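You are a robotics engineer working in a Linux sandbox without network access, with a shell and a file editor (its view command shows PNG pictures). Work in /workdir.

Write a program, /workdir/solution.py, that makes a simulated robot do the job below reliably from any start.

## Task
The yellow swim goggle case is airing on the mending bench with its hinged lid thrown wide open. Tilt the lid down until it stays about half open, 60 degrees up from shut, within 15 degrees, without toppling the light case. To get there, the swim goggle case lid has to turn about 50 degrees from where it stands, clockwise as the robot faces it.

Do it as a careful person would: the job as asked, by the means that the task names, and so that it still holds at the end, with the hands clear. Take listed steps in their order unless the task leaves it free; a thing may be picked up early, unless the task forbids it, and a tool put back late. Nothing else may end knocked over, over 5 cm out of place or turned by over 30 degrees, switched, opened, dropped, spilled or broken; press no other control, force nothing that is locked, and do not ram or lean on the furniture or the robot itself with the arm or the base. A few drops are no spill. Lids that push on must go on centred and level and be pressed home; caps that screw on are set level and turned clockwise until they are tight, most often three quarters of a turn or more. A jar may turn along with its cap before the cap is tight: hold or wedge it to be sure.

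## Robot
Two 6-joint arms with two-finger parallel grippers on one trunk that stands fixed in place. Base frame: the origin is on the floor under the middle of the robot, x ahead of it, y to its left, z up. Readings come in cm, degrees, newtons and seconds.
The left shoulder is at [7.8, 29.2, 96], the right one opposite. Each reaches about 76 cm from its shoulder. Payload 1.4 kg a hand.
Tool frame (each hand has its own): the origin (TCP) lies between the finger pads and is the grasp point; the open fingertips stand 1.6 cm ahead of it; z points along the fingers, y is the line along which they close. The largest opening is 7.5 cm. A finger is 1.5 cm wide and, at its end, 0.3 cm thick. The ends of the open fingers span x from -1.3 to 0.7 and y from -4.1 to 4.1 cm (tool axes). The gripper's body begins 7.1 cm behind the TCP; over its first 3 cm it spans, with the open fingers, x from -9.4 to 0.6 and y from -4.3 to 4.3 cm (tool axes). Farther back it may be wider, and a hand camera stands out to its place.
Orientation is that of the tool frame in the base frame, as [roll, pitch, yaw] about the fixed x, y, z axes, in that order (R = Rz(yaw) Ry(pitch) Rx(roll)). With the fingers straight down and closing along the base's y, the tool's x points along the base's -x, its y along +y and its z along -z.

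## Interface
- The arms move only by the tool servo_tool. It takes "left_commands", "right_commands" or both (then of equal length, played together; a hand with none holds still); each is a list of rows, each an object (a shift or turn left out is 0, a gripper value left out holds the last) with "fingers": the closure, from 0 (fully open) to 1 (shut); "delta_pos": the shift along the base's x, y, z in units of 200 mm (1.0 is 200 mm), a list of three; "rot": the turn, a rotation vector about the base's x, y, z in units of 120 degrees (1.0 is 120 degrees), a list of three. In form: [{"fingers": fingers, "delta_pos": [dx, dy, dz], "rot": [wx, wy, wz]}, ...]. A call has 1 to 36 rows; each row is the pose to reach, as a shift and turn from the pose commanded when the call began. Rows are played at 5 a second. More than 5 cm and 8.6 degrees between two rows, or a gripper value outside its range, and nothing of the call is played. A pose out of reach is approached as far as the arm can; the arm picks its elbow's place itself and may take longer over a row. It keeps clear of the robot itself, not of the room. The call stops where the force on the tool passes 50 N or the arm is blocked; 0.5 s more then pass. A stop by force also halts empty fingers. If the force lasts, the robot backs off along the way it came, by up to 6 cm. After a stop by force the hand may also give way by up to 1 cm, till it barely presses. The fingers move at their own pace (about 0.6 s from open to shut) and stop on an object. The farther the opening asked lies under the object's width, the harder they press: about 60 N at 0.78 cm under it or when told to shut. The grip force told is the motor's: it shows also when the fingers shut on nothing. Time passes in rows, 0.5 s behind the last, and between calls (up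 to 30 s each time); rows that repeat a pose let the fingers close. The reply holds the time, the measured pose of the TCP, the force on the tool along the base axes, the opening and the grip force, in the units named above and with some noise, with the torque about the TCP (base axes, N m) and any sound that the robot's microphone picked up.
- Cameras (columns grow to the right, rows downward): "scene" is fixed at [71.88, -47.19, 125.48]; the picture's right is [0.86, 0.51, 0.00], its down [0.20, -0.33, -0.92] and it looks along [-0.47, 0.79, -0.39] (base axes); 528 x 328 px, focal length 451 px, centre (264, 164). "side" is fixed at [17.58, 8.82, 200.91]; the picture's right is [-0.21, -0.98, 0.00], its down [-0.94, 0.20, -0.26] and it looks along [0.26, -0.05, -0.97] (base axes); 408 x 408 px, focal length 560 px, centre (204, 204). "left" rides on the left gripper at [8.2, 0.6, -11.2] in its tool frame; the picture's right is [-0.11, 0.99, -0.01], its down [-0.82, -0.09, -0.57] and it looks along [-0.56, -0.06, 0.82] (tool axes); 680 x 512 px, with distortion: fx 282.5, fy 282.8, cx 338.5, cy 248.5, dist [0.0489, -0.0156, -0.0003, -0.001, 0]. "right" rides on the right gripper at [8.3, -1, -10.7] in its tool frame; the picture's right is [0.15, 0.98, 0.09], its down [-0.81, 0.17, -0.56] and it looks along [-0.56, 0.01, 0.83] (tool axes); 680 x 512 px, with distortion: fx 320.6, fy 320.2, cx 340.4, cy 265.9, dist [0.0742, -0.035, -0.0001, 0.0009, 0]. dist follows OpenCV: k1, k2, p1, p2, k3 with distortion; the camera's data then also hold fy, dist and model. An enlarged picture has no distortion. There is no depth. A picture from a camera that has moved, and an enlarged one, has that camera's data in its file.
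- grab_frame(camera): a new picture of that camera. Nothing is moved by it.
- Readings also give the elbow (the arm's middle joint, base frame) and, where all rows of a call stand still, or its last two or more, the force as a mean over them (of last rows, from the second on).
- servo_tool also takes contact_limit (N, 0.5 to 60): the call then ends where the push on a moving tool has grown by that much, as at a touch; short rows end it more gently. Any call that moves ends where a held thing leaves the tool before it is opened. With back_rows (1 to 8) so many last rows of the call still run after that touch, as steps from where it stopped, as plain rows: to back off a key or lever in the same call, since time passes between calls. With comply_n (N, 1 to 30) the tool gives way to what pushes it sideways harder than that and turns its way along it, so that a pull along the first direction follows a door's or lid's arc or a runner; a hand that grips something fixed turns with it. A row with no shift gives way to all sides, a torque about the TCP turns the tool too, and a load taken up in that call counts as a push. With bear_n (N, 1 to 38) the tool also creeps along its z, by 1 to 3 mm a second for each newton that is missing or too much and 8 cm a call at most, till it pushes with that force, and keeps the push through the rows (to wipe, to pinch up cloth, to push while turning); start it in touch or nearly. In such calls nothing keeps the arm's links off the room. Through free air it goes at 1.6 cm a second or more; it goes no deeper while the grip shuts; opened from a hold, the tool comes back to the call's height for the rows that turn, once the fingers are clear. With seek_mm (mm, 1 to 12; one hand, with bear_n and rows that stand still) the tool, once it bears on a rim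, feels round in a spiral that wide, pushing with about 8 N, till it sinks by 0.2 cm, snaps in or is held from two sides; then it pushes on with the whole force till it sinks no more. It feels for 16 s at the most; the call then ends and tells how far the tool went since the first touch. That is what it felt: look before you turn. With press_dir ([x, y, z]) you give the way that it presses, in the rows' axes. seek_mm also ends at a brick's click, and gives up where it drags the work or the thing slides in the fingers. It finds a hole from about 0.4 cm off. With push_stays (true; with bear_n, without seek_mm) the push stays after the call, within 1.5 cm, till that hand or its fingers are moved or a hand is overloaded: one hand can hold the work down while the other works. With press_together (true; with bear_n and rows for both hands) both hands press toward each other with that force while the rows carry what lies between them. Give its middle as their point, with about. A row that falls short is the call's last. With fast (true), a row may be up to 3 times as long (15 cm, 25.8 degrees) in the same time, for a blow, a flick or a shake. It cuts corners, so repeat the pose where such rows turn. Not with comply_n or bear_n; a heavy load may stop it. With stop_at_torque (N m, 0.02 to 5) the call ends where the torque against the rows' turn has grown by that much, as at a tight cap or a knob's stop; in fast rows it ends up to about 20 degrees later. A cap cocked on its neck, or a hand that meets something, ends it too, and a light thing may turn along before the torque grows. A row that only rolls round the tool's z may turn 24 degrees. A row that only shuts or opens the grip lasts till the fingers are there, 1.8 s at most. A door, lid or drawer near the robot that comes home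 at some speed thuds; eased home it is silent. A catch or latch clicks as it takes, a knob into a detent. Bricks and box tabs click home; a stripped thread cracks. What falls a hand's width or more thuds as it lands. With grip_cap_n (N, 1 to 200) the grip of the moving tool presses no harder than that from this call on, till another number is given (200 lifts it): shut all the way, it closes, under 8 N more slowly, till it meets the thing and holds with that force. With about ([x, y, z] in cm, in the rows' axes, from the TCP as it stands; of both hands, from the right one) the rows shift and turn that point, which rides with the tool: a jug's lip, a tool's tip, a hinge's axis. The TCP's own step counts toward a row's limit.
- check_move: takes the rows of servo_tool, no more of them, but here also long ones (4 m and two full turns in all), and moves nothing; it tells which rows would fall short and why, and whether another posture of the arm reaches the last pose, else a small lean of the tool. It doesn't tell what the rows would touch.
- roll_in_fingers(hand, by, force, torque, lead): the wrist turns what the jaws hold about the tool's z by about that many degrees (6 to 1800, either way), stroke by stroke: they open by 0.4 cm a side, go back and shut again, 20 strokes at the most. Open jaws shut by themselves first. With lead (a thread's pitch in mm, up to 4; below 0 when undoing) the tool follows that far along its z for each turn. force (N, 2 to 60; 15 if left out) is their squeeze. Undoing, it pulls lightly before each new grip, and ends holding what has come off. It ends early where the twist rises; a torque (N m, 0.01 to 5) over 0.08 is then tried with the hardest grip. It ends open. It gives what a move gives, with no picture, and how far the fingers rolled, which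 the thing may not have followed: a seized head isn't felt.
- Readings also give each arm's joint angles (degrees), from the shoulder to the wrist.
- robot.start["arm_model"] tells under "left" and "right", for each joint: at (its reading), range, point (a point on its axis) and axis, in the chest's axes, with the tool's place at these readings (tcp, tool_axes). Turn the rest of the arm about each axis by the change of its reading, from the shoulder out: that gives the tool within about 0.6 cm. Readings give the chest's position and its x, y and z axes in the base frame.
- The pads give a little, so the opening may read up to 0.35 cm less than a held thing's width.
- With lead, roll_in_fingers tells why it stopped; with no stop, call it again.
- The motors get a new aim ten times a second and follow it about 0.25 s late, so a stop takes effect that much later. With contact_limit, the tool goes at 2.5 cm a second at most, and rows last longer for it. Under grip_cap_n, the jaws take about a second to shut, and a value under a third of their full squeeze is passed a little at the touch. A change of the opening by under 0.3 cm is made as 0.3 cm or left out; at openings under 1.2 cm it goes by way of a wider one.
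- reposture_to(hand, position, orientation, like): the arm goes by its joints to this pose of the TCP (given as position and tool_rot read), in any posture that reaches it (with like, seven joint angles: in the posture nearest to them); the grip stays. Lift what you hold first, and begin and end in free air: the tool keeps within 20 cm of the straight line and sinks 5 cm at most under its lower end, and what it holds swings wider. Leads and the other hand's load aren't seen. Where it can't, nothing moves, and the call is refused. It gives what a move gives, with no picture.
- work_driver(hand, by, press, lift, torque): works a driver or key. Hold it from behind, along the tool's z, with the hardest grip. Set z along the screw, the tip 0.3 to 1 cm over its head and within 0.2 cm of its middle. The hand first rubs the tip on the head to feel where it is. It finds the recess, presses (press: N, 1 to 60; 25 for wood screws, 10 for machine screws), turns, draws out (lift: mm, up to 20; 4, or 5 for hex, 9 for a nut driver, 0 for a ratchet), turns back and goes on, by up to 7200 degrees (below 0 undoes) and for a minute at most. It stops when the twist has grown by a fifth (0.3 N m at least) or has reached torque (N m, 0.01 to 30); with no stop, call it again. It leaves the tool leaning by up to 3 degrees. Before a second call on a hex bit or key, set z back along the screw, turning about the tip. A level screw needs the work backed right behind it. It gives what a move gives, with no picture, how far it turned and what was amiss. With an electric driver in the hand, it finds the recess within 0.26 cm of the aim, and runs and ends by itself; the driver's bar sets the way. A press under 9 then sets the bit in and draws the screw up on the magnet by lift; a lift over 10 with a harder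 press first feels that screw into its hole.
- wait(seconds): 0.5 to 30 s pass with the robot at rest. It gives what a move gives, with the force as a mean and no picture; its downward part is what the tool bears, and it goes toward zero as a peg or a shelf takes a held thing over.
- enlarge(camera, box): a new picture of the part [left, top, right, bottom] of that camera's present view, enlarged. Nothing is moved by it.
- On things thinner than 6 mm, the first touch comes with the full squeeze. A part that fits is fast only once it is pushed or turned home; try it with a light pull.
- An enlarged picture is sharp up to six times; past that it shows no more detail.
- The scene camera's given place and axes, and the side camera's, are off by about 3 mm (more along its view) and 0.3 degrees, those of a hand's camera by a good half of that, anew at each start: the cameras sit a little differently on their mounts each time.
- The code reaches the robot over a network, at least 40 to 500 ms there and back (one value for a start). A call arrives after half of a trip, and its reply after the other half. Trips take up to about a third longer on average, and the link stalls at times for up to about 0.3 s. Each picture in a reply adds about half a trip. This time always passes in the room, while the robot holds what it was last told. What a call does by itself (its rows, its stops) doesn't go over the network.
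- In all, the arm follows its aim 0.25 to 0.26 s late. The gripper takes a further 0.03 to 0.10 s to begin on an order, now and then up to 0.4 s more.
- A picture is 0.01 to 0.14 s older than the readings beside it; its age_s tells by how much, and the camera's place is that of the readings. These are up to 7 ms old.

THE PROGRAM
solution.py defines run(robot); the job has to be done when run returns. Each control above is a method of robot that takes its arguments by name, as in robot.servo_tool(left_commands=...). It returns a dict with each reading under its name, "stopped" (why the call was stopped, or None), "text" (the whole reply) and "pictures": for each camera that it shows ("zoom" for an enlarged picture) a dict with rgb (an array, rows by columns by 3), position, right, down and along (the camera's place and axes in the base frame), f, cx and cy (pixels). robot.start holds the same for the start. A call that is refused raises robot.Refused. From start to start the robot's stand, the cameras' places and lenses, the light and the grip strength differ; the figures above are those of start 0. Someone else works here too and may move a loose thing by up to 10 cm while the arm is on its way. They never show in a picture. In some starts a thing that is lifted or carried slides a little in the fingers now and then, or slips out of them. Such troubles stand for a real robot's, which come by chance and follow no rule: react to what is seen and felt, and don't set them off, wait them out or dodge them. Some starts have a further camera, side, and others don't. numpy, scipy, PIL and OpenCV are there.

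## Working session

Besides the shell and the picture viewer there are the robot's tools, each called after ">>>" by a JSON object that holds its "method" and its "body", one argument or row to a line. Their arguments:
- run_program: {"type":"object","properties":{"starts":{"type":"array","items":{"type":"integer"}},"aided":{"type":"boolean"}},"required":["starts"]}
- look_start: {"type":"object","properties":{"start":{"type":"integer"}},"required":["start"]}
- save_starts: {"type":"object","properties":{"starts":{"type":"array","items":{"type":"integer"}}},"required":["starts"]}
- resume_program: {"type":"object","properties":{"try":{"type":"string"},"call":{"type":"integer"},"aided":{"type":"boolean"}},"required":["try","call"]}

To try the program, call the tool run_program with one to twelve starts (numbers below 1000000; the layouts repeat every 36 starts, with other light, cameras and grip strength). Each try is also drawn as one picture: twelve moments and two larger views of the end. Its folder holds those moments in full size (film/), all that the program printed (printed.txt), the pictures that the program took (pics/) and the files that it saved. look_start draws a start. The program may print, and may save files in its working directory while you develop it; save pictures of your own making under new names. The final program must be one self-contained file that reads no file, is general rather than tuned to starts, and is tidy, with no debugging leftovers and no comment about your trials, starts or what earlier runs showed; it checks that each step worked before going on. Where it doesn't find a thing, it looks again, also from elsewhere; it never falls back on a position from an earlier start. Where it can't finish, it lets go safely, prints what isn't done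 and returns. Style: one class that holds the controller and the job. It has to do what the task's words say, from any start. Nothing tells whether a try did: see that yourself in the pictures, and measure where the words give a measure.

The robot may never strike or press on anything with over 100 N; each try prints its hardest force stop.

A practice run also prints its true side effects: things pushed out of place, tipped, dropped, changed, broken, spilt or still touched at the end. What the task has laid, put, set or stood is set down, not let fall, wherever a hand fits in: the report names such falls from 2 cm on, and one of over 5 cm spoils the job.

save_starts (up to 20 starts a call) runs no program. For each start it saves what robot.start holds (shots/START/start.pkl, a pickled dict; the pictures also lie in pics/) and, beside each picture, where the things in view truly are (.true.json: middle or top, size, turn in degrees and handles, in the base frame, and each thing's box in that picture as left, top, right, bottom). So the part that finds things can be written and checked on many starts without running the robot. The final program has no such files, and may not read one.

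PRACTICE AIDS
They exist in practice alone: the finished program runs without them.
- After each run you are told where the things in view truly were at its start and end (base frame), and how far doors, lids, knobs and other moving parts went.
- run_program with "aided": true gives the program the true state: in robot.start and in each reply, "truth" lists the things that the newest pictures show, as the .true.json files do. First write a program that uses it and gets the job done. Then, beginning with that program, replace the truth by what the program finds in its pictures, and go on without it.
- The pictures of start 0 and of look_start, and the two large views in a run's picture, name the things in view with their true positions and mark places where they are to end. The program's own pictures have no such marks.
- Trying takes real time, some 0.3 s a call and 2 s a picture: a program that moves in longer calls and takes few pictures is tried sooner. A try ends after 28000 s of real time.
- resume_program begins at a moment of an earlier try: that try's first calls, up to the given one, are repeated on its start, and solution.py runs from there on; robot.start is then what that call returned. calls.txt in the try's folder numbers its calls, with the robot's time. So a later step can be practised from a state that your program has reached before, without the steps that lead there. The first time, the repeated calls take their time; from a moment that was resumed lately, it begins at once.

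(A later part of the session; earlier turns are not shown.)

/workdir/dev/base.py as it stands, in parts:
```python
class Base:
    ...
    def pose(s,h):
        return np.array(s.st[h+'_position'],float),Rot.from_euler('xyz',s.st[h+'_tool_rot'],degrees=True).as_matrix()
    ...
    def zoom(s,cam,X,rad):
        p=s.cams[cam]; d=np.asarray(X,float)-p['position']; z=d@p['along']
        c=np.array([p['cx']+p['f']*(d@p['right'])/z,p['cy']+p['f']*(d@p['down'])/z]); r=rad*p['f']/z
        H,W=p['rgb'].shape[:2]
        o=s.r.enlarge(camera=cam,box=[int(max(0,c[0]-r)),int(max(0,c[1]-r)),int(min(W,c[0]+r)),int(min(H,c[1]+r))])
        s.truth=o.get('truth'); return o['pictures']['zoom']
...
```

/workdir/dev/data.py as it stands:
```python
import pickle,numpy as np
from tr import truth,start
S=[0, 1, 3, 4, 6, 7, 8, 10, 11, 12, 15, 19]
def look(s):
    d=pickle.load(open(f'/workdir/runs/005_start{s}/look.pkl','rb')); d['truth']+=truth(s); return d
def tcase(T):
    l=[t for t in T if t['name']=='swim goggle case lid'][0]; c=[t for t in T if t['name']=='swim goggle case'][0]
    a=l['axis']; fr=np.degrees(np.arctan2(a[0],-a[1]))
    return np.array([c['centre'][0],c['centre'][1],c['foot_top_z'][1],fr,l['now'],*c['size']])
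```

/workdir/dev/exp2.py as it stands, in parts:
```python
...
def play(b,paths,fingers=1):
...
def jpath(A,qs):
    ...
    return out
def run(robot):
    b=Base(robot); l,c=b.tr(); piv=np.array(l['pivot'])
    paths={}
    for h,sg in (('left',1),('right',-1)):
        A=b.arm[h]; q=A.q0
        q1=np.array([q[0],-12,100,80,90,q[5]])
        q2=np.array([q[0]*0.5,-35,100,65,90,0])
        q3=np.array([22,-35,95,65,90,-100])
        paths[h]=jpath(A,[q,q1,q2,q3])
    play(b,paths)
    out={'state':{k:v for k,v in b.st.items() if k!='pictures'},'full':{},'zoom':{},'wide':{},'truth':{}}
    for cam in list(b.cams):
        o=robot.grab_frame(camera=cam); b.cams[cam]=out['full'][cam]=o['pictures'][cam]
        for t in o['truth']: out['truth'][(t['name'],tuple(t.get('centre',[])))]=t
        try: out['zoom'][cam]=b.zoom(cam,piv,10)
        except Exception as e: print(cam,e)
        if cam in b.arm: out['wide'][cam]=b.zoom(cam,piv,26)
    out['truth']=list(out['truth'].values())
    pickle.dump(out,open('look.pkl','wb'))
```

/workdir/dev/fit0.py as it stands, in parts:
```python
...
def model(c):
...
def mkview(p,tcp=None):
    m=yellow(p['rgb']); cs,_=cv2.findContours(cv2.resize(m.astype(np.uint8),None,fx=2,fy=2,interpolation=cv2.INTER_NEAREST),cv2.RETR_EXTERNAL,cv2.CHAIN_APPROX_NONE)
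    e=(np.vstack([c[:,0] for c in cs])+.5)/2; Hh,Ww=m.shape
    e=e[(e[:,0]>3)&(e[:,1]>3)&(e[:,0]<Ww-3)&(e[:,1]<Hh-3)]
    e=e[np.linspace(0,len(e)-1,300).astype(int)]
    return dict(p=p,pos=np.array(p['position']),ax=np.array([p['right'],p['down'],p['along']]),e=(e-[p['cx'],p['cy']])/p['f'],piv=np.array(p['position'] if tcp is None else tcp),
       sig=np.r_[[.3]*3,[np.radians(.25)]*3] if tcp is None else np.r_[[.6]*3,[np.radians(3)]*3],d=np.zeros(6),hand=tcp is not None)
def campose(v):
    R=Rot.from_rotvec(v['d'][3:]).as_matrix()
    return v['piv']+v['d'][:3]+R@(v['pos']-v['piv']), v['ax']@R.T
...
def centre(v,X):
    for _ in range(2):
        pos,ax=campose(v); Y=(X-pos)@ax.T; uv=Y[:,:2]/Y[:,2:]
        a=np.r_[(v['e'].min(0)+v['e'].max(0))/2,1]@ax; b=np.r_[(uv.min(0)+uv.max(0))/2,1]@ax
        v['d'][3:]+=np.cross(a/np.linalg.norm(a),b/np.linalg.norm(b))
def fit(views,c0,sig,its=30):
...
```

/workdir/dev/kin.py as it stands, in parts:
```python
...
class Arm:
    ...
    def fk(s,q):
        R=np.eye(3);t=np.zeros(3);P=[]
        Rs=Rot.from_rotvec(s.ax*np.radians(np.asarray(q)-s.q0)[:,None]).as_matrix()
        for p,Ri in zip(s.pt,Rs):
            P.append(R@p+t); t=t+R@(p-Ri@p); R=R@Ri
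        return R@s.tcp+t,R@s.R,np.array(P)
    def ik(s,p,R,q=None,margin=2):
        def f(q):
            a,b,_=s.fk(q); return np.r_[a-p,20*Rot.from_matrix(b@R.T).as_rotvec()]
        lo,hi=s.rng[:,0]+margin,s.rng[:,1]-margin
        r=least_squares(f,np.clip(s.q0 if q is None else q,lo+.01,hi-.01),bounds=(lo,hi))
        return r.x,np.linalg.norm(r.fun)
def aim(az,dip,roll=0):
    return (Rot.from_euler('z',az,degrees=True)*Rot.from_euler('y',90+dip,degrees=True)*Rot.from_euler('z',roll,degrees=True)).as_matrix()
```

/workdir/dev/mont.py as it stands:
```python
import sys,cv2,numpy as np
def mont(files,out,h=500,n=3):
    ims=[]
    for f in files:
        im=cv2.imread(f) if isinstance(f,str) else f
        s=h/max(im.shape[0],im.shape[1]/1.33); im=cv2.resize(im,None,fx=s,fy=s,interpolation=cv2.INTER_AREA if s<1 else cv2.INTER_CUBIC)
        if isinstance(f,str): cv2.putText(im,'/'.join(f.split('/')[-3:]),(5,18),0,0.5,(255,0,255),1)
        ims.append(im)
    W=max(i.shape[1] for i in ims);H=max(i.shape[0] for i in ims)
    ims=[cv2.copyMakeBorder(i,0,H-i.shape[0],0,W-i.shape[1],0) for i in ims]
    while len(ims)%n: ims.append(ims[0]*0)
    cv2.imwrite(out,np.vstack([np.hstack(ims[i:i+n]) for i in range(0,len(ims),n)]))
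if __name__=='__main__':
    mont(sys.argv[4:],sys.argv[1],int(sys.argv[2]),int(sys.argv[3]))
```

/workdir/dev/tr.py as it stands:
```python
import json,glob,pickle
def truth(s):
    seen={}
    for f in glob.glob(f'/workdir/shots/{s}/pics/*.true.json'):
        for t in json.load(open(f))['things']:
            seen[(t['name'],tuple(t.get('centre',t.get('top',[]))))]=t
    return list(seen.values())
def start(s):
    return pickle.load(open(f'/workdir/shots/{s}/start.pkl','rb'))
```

View /workdir/dev/m.jpg

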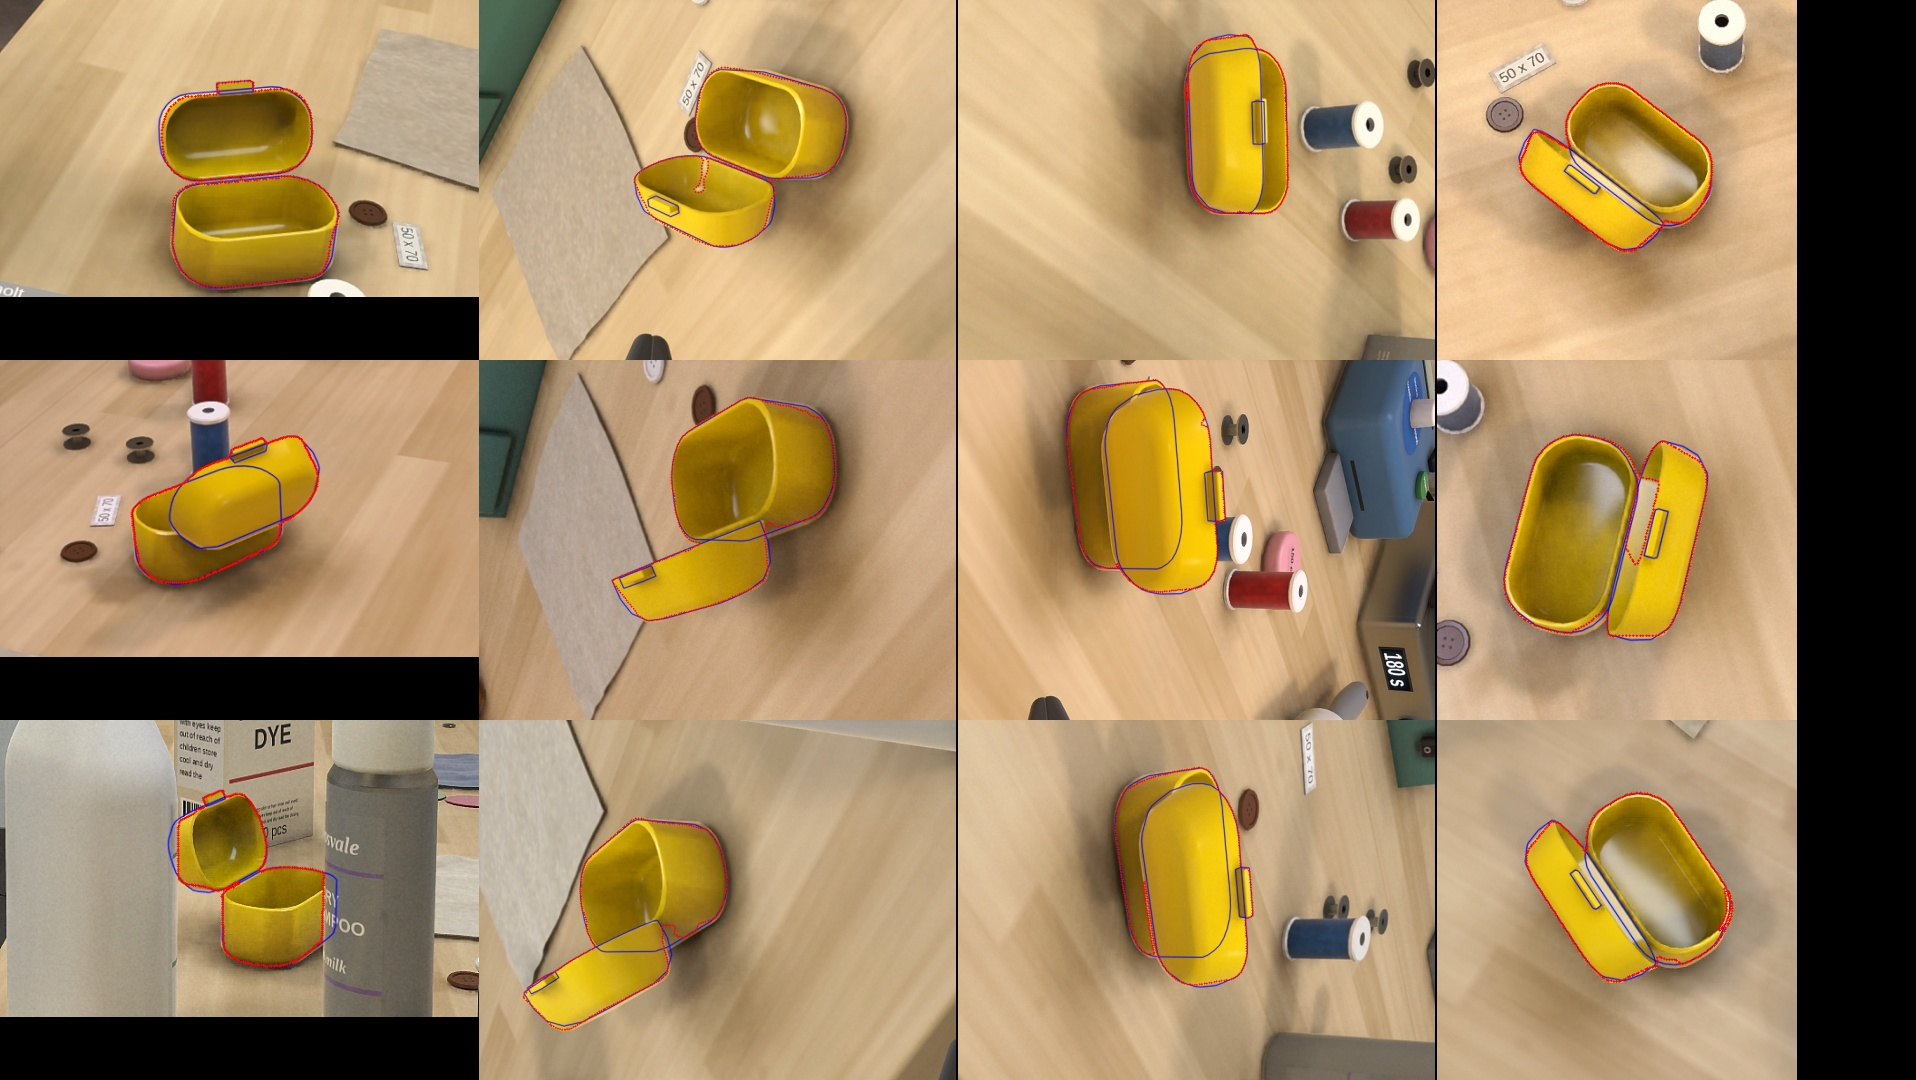

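```bash
cd /workdir; python3 dev/mont.py dev/m2.jpg 480 3 runs/003_start2/film/0[59]*.png runs/003_start9/film/09*.png runs/003_start13/film/09*.png runs/005_start4/pics/000_scene.png runs/005_start10/pics/000_scene.png
```

```text
(no output)
```

View /workdir/dev/m2.jpg

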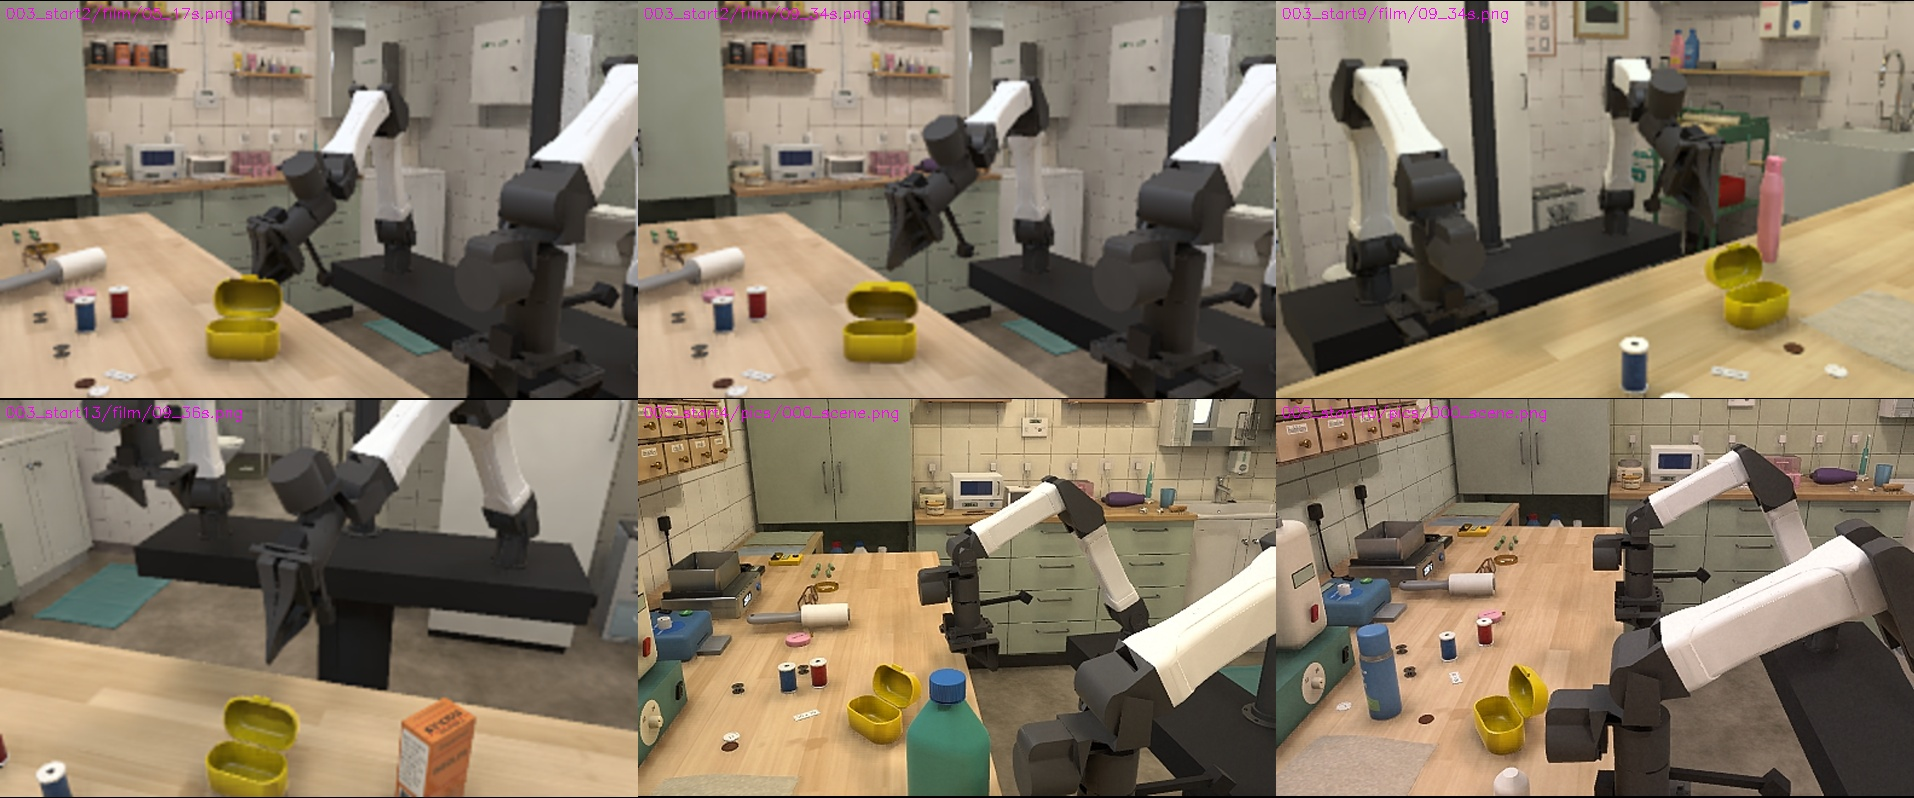

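```bash
cd /workdir; python3 - <<'EOF'
s=open('dev/exp2.py').read()
s=s[:s.index('def run')]+'''
def run(robot):
    b=Base(robot); h='right'; A=b.arm[h]; q=A.q0; out=[]
    cam=b.cams['side']; print(cam['position'],cam['along'])
    T=np.array([60,-12,106.])
    qs=[q,np.array([q[0],-12,100,80,90,q[5]])]
    for roll,fi in ((0,1),(0,0.68),(45,1),(90,1)):
        q,e=A.ik(T,aim(20,0,roll),qs[-1]); print(q,e)
        play(b,{h:jpath(A,qs+[q])+[A.fk(q)[:2]]*4},fingers=fi); qs=[q]
        p,R=b.pose(h); print(b.st['right_gripper_width'])
        out.append((b.zoom('side',p+R@[0,0,-10],18),p,R))
    pickle.dump(out,open('g.pkl','wb'))
'''
open('dev/exp3.py','w').write(s)
EOF
cat dev/kin.py dev/base.py dev/exp3.py > solution.py
```

```text
(no output)
```

>>> {"method": "run_program", "body": {
  "starts": [13],
  "aided": true
}}

```text
start 13: the program ran to its end; ended at 15 s after 8 calls; force stops 0; side effects: none; picture: runs/006_start13/film.png
truly, at the start (base frame, cm): swim goggle case lid middle [60.3, -0.4, 85.3], turned to 110.0 degrees (shut 0.0, open 110.0); insoles box middle [62.5, 19.0, 85.3], turned -39.0 degrees; swim goggle case middle [65.2, -1.0, 81.6], turned 84.0 degrees
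truly, at the end (base frame, cm): swim goggle case lid middle [60.3, -0.4, 85.3], turned to 110.0 degrees (shut 0.0, open 110.0); swim goggle case middle [65.2, -1.0, 81.6], turned 84.0 degrees; thread spool middle [72.7, -19.7, 82.1], turned -147.0 degrees; size tab middle [78.5, -10.1, 79.8], turned -77.0 degrees; thread spool middle [69.0, -31.2, 82.1], turned -173.0 degrees; coat button middle [82.3, -9.1, 79.9], turned 175.0 degrees; empty bobbin middle [81.4, -21.0, 80.3], turned -143.0 degrees; coat button middle [82.0, -3.9, 79.9], turned 170.0 degrees; sewing machine run switch middle [92.3, -15.8, 91.9], turned to -10.0 degrees (shut -10.0, open 10.0); bobbin winder middle [95.8, -14.7, 106.7], slid to 0.0 (shut 0.0, open 1.4); empty bobbin middle [83.3, -25.2, 80.3], turned 140.0 degrees; insoles box middle [62.5, 19.0, 85.3], turned -39.0 degrees; stitch count dial middle [89.8, -8.8, 83.5], turned to 0.0 degrees (shut 0.0, open 90.0); thread tension dial middle [93.5, 5.0, 102.6], turned to 90.0 degrees (shut 0.0, open 180.0); sewing machine power switch middle [89.8, -18.0, 83.5], turned to -10.0 degrees (shut -10.0, open 10.0); cocktail napkin middle [78.6, 8.8, 79.8], its own corners [[70.5, 18.3, 79.8], [68.9, 1.2, 79.8], [86.1, -0.5, 79.9], [87.7, 16.7, 79.9]], 100% lying open
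truly, parts that move: swim goggle case lid turns from 0 (shut) to 110 (open) degrees: 110 at the start, 110 to 110 on the way, 110 at the end; bobbin winder slides from 0 (shut) to 14 (open) mm: 0 at the start, 0 to 0 on the way, 0 at the end; sewing machine handwheel turns from 0 (shut) to 360 (open) degrees: 0 at the start, 0 to 0 on the way, 0 at the end; sewing machine run switch turns from -10 (shut) to 10 (open) degrees: -10 at the start, -10 to -10 on the way, -10 at the end; stitch count dial turns from 0 (shut) to 90 (open) degrees: 0 at the start, 0 to 0 on the way, 0 at the end; thread tension dial turns from 0 (shut) to 180 (open) degrees: 90 at the start, 90 to 90 on the way, 90 at the end; sewing machine power switch turns from -10 (shut) to 10 (open) degrees: -10 at the start, -10 to -10 on the way, -10 at the end
[ 50.05 -14.6  166.78] [-0.004   0.2767 -0.9609]
[ 1.77835510e+01  1.77897263e+01  1.11155658e+02 -3.89468147e+01
  8.77753274e+01  3.03251606e-03] 2.066052948051449e-14
0.0
[ 1.77835510e+01  1.77897263e+01  1.11155658e+02 -3.89468147e+01
  8.77753274e+01  3.03251606e-03] 2.066052948051449e-14
2.39
[ 13.38109114  19.51930403 112.04689086 -41.56734271  83.37357775
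  45.00114962] 3.5735281576103877e-12
0.0
[ 11.57526319  23.37452051 114.72533273 -48.10034517  81.56801632
  89.99903602] 2.059399362034519e-12
0.0
```

```bash
cd /workdir/dev; cat > gv.py <<'EOF'
import pickle,cv2,numpy as np
from mont import mont
G=pickle.load(open('/workdir/runs/006_start13/g.pkl','rb'))
FINGER=np.array([[-.3,0,1.1,.5],[-.9,0,.2,.55],[.1,0,.2,.55],[-1.6,0,-1,.8],[-.1,0,-1,.8],[-2.2,.2,-2.7,1.1],[-.4,.3,-2.7,1.1],[-3.2,.6,-4.6,1.3],[-.7,1,-4.6,1.3],[-5,1,-6.3,1.4],[-.8,1.7,-6.3,1.4],[-7.3,1,-7.5,1.4]])
BODY=np.array([[-1,3.8,-8.4,1.6],[-1,-3.8,-8.4,1.6],[-8,3.6,-8.6,1.6],[-8,-3.6,-8.6,1.6],[-4.4,0,-10.5,4.6],[-4.4,0,-16.6,3.8],[1,0,-12.8,1.5],[4.5,0,-12.6,1.5],[9,0,-12.2,2.2]])
ims=[]
for k,(c,p,R) in enumerate(G):
    im=cv2.resize((255*(c['rgb'][...,::-1]/255)**.6).astype(np.uint8),None,fx=2,fy=2)
    F=FINGER+[0,1.2*(k==1),0,0]; S=np.vstack([F,F*[1,-1,1,1],BODY])
    Y=(S[:,:3]@R.T+p-c['position'])@np.array([c['right'],c['down'],c['along']]).T
    for y,r in zip(Y,S[:,3]): cv2.circle(im,tuple(np.int32(2*(y[:2]/y[2]*c['f']+[c['cx'],c['cy']]))),int(2*r*c['f']/y[2]),(0,255,0),1)
    ims.append(im)
mont(ims,'m.jpg',640,2)
EOF
python3 gv.py
```

```text
(no output)
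```

View /workdir/dev/m.jpg

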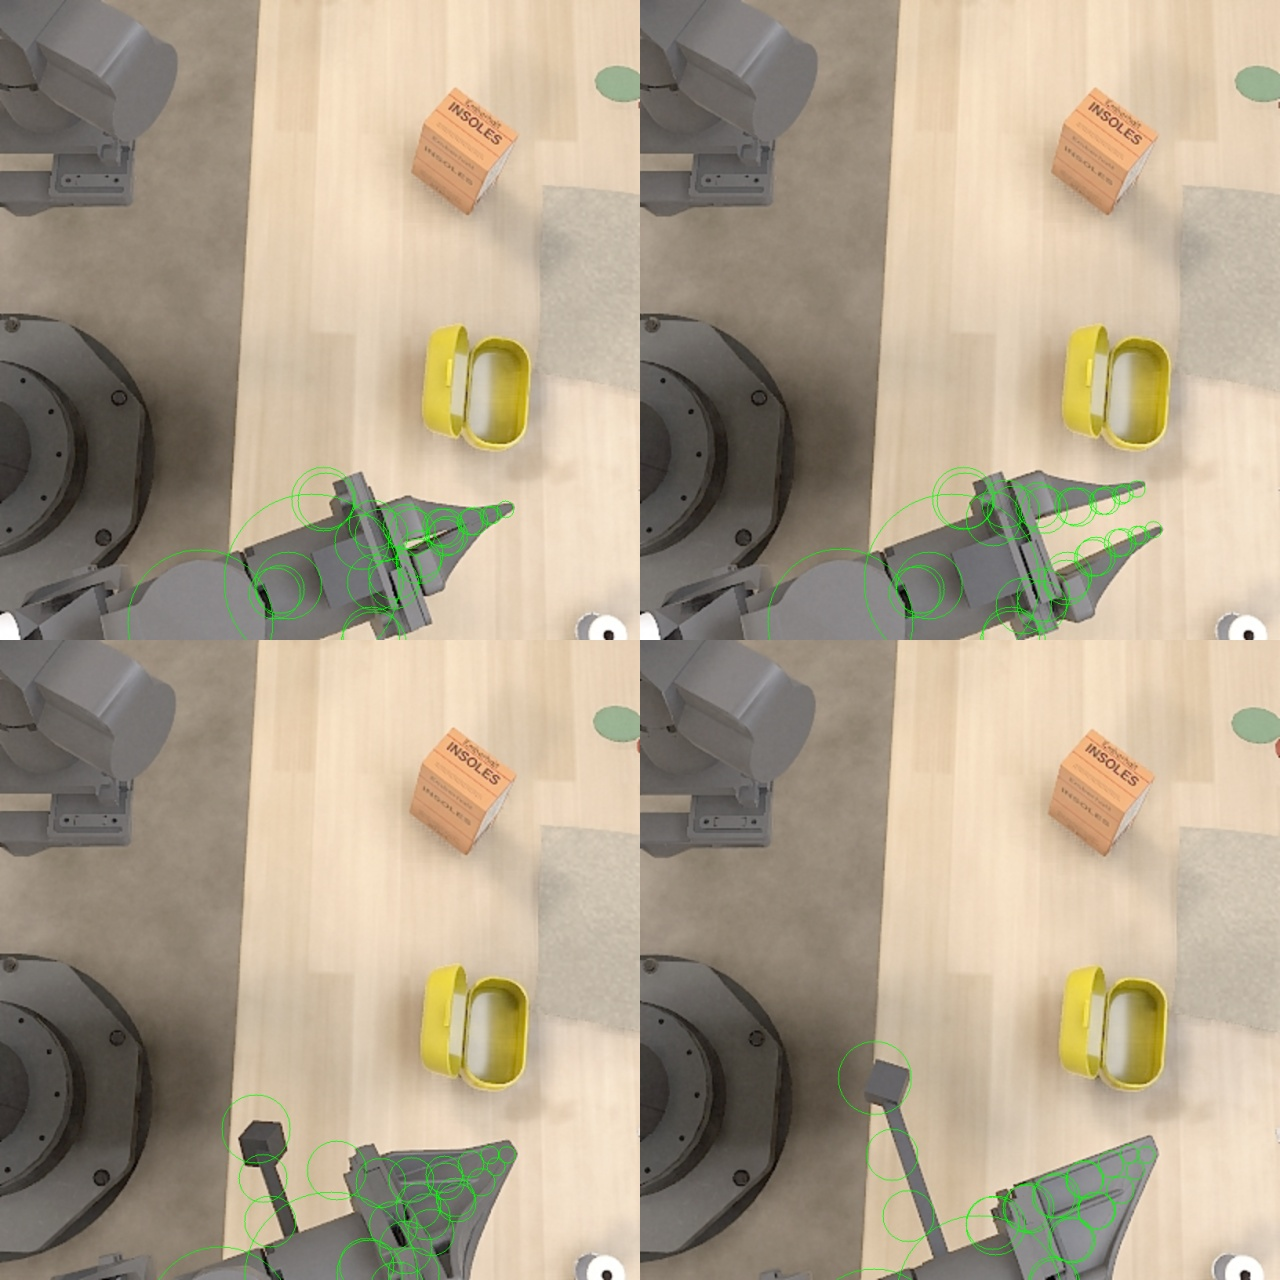

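```bash
cd /workdir/dev; cat > fit1.py <<'EOF'
import fit0
from fit0 import *
m0=fit0.match
for bias in (0.07,0.1):
    def m(v,X):
        r,*a=m0(v,X); return (r+bias,*a)
    fit0.match=m
    out=[];err=[]
    for s in S:
        d=look(s); t=tcase(d['truth'])
        c0=np.r_[t[:5],t[5]/1.79,1.79,.715,.48,.42,.15,.25,.005,0.0,.42,.12,.0,.08]
        sig=np.r_[5,5,5,20,20,1,.05,.05,.1,.1,.1,.1,.05,1e-4,.1,.1,.1,.1]
        V=[mkview(p,d['state'].get(c+'_position')) for c,p in d['zoom'].items()]
        for v in V:
            if v['hand']: centre(v,model(c0))
        c,sd=fit(V,c0,sig); out.append(c[6:]); err.append((c-c0)[:6])
    print(bias,np.mean(err,0),np.std(err,0));print(np.median(out,0),np.std(out,0))
EOF
python3 fit1.py
python3 -c "
from data import *; from mont import mont
import cv2
ims=[]
for s in (1,6,8,11,12,19):
    d=look(s); t=tcase(d['truth'])
    for p in (d['full']['side'],d['full']['scene'],d['wide']['left'],d['wide']['right']):
        im=cv2.GaussianBlur(p['rgb'].astype(np.float32),(0,0),1.2); L=np.log(im+6)
        F=np.dstack([L[...,0]-L[...,1],L[...,1]-L[...,2],L[...,1]])
        a=np.linspace(0,6.28,60); X=np.vstack([np.c_[t[0]+r*np.cos(a),t[1]+r*np.sin(a),0*a+t[2]-t[7]] for r in (8,10,12,14)])
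        Y=(X-p['position'])@np.array([p['right'],p['down'],p['along']]).T; uv=(Y[:,:2]/Y[:,2:]*p['f']+[p['cx'],p['cy']]).astype(int)
        uv=uv[(uv>=0).all(1)&(uv<im.shape[1::-1]).all(1)]
        D=F-np.median(F[uv[:,1],uv[:,0]],0)
        m=(abs(D[...,0]-0.45*D[...,1])<0.055)&(D[...,1]>-0.085)&(D[...,1]<0.22)&(D[...,2]>-0.75)&(D[...,2]<0.3)
        o=p['rgb'][...,::-1].copy(); o[m]=o[m]*[.6,1,.3]; ims.append(o)
mont(ims,'m.jpg',300,4)
"
```

```text
0.07 [-0.038  0.07   0.082 -0.039  0.698 -0.051] [0.28  0.251 0.508 0.248 0.493 0.056]
[ 1.795  0.757  0.512  0.427  0.195  0.324  0.005 -0.     0.432  0.116  0.     0.078] [0.016 0.017 0.016 0.007 0.025 0.032 0.01  0.    0.017 0.009 0.011 0.021]
0.1 [-0.039  0.071  0.107 -0.037  0.704 -0.002] [0.283 0.247 0.505 0.248 0.491 0.058]
[ 1.79   0.758  0.517  0.428  0.196  0.326 -0.001 -0.     0.438  0.115  0.001  0.084] [0.017 0.017 0.016 0.007 0.024 0.032 0.01  0.    0.017 0.009 0.012 0.02 ]
```

View /workdir/dev/m.jpg

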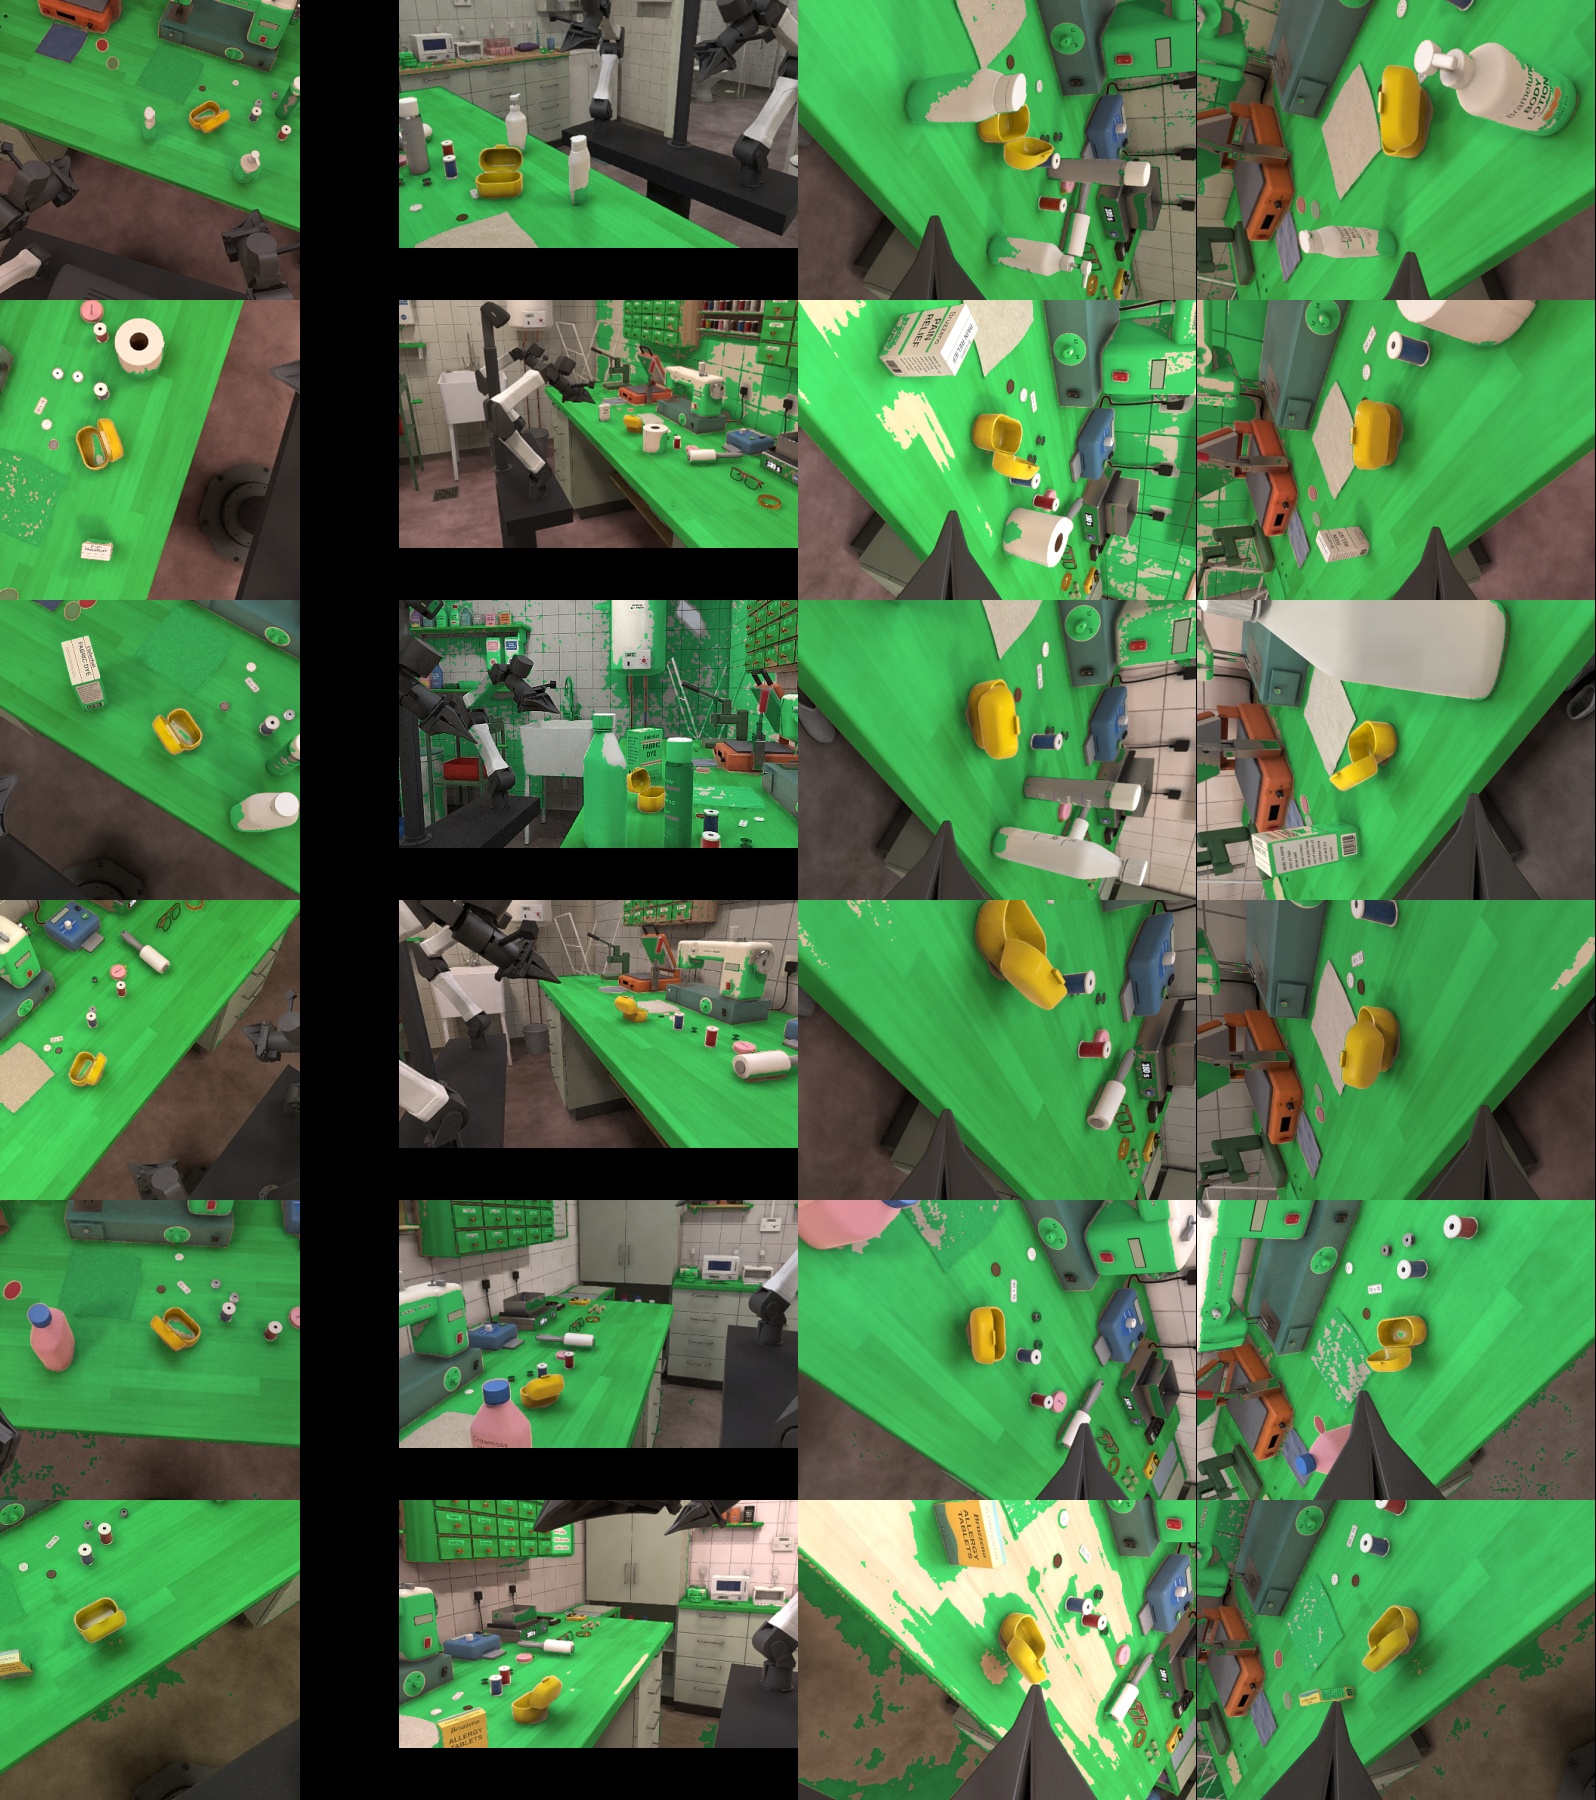

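```bash
cd /workdir/dev; cat > hm.py <<'EOF'
from fit0 import *
from mont import mont
import sys
def pix(p,X):
    Y=(X-p['pos'])@p['ax'].T; uv=np.floor(Y[...,:2]/np.maximum(Y[...,2:],1)*p['f']+[p['cx'],p['cy']]).astype(int)
    sz=np.array(p['rgb'].shape[1::-1]); ok=(uv>=0).all(-1)&(uv<sz).all(-1)&(Y[...,2]>1); uv=np.clip(uv,0,sz-1)
    return uv[...,1],uv[...,0],ok
def wood(p,foot):
    L=np.log(cv2.GaussianBlur(p['rgb'].astype(np.float32),(0,0),1.0)+6)
    F=np.dstack([L[...,0]-L[...,1],L[...,1]-L[...,2],L[...,1]])
    g=np.mgrid[-10:8,-22:23,0:1].reshape(3,-1).T; g=g[np.hypot(g[:,0],g[:,1])>9]
    r,c,ok=pix(p,g+foot); f=F[r[ok],c[ok]]
    f=f[(f[:,1]>0.12)&(f[:,1]<0.6)&(f[:,0]>0)&(f[:,0]<0.4)&(f[:,2]>np.log(90))]
    w=f[:,0]+f[:,1]+0.3*f[:,2]
    D=F-np.median(f[w>np.percentile(w,30)],0)
    sat=D[...,0]+D[...,1]+0.25*np.minimum(D[...,2],0)+0.7*np.maximum(D[...,2],0)
    return (abs(D[...,0]-0.45*D[...,1])<0.06)&(sat>-0.12)&(sat<0.25)&(D[...,2]>-0.6)&(D[...,2]<0.25)
def hmap(P,foot):
    xs=np.arange(20,foot[0]+16); ys=np.arange(-50,51); zs=np.arange(0,29)
    X=np.stack(np.meshgrid(xs,ys,zs+foot[2],indexing='ij'),-1)
    Wd=[];Ok=[]
    for p in P:
        r,c,ok=pix(p,X); m=wood(p,foot); p['m']=m
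        m=ndimage.minimum_filter(ndimage.median_filter(m,3),1+2*round(0.7*p['f']/np.linalg.norm(foot-p['pos'])))
        Wd.append(m[r,c]&ok);Ok.append(ok)
    Wd=np.array(Wd);Ok=np.array(Ok)
    top=Wd[...,0].sum(0)>0.6*Ok[...,0].sum(0)
    top=ndimage.binary_opening(top,np.ones((3,3)))
    near=(abs(ys-foot[1])<20)&top.any(0)
    from scipy.stats import siegelslopes
    k,x0=siegelslopes(xs[top.argmax(0)][near],ys[near])
    E=np.full(X.shape[:3],0.15)
    for p,w,ok in zip(P,Wd,Ok):
        B=p['pos']+(X-p['pos'])*((p['pos'][2]-foot[2])/np.maximum(p['pos'][2]-X[...,2:],0.1))
        exp=(B[...,0]>x0+k*B[...,1]+1)&(B[...,0]<x0+k*B[...,1]+38)&(abs(B[...,1])<55)
        E+=np.where(w,-1.5,1.0*(ok&exp))
    E=np.clip(E,-1,2)
    C=np.cumsum(E,-1); h=np.where(C.max(-1)>2,C.argmax(-1)+1,0)
    h[X[...,0,0]<x0+k*X[...,0,1]+1.5]=0
    return xs,ys,ndimage.grey_opening(h,(2,2)),(k,x0)
ims=[];ms=[]
for s in S:
    d=look(s); t=tcase(d['truth'])
    c0=np.r_[t[:5],t[6],1.81,.75,.49,.425,.2,.31,.03,0.0,.42,.12,.0,.08]
    V={c:mkview(p,d['state'].get(c+'_position')) for c,p in d['zoom'].items()}
    for v in V.values():
        if v['hand']: centre(v,model(c0))
    c,sd=fit(list(V.values()),c0,np.r_[5,5,5,20,20,1,[.01]*12],15)
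    P={}
    for n,v in V.items():
        p=dict(d['wide'].get(n,d['full'][n])); p['pos'],p['ax']=campose(v); P[n]=p
    foot=c[:3]-[0,0,c[5]*c[7]]
    for use in (list(P.values()),[p for n,p in P.items() if n!='side']):
        xs,ys,h,(k,x0)=hmap(use,foot)
        im=np.zeros((66,101),np.uint8); im[:len(h)]=(h*8)[:66]
        im=cv2.applyColorMap(cv2.resize(im,None,fx=4,fy=4,interpolation=0),cv2.COLORMAP_JET)
        for o in d['truth']:
            if o.get('size',[0,0,0])[2]>2:
                q=(int((o['centre'][1]+50.5)*4),int((o['centre'][0]-19.5)*4)); cv2.circle(im,q,int(o['size'][0]*2),(255,255,255),1); cv2.putText(im,str(round(o['size'][2])),(q[0]+12,q[1]),0,.4,(255,255,255))
        cv2.line(im,(0,int((x0-50*k-19.5)*4)),(404,int((x0+50*k-19.5)*4)),(0,255,0)); cv2.putText(im,str(s),(5,20),0,.6,(255,255,255))
        ims.append(im)
    if s in (1,8,19):
        for p in P.values():
            o=p['rgb'][...,::-1].copy(); m=p['m']; o[m]=o[m]*[.6,1,.3]; ms.append(o)
mont(ims,'m.jpg',300,4); mont(ms,'m2.jpg',300,4)
EOF
time python3 hm.py
```

```text
real	0m5.623s
user	0m5.233s
sys	0m0.460s
```

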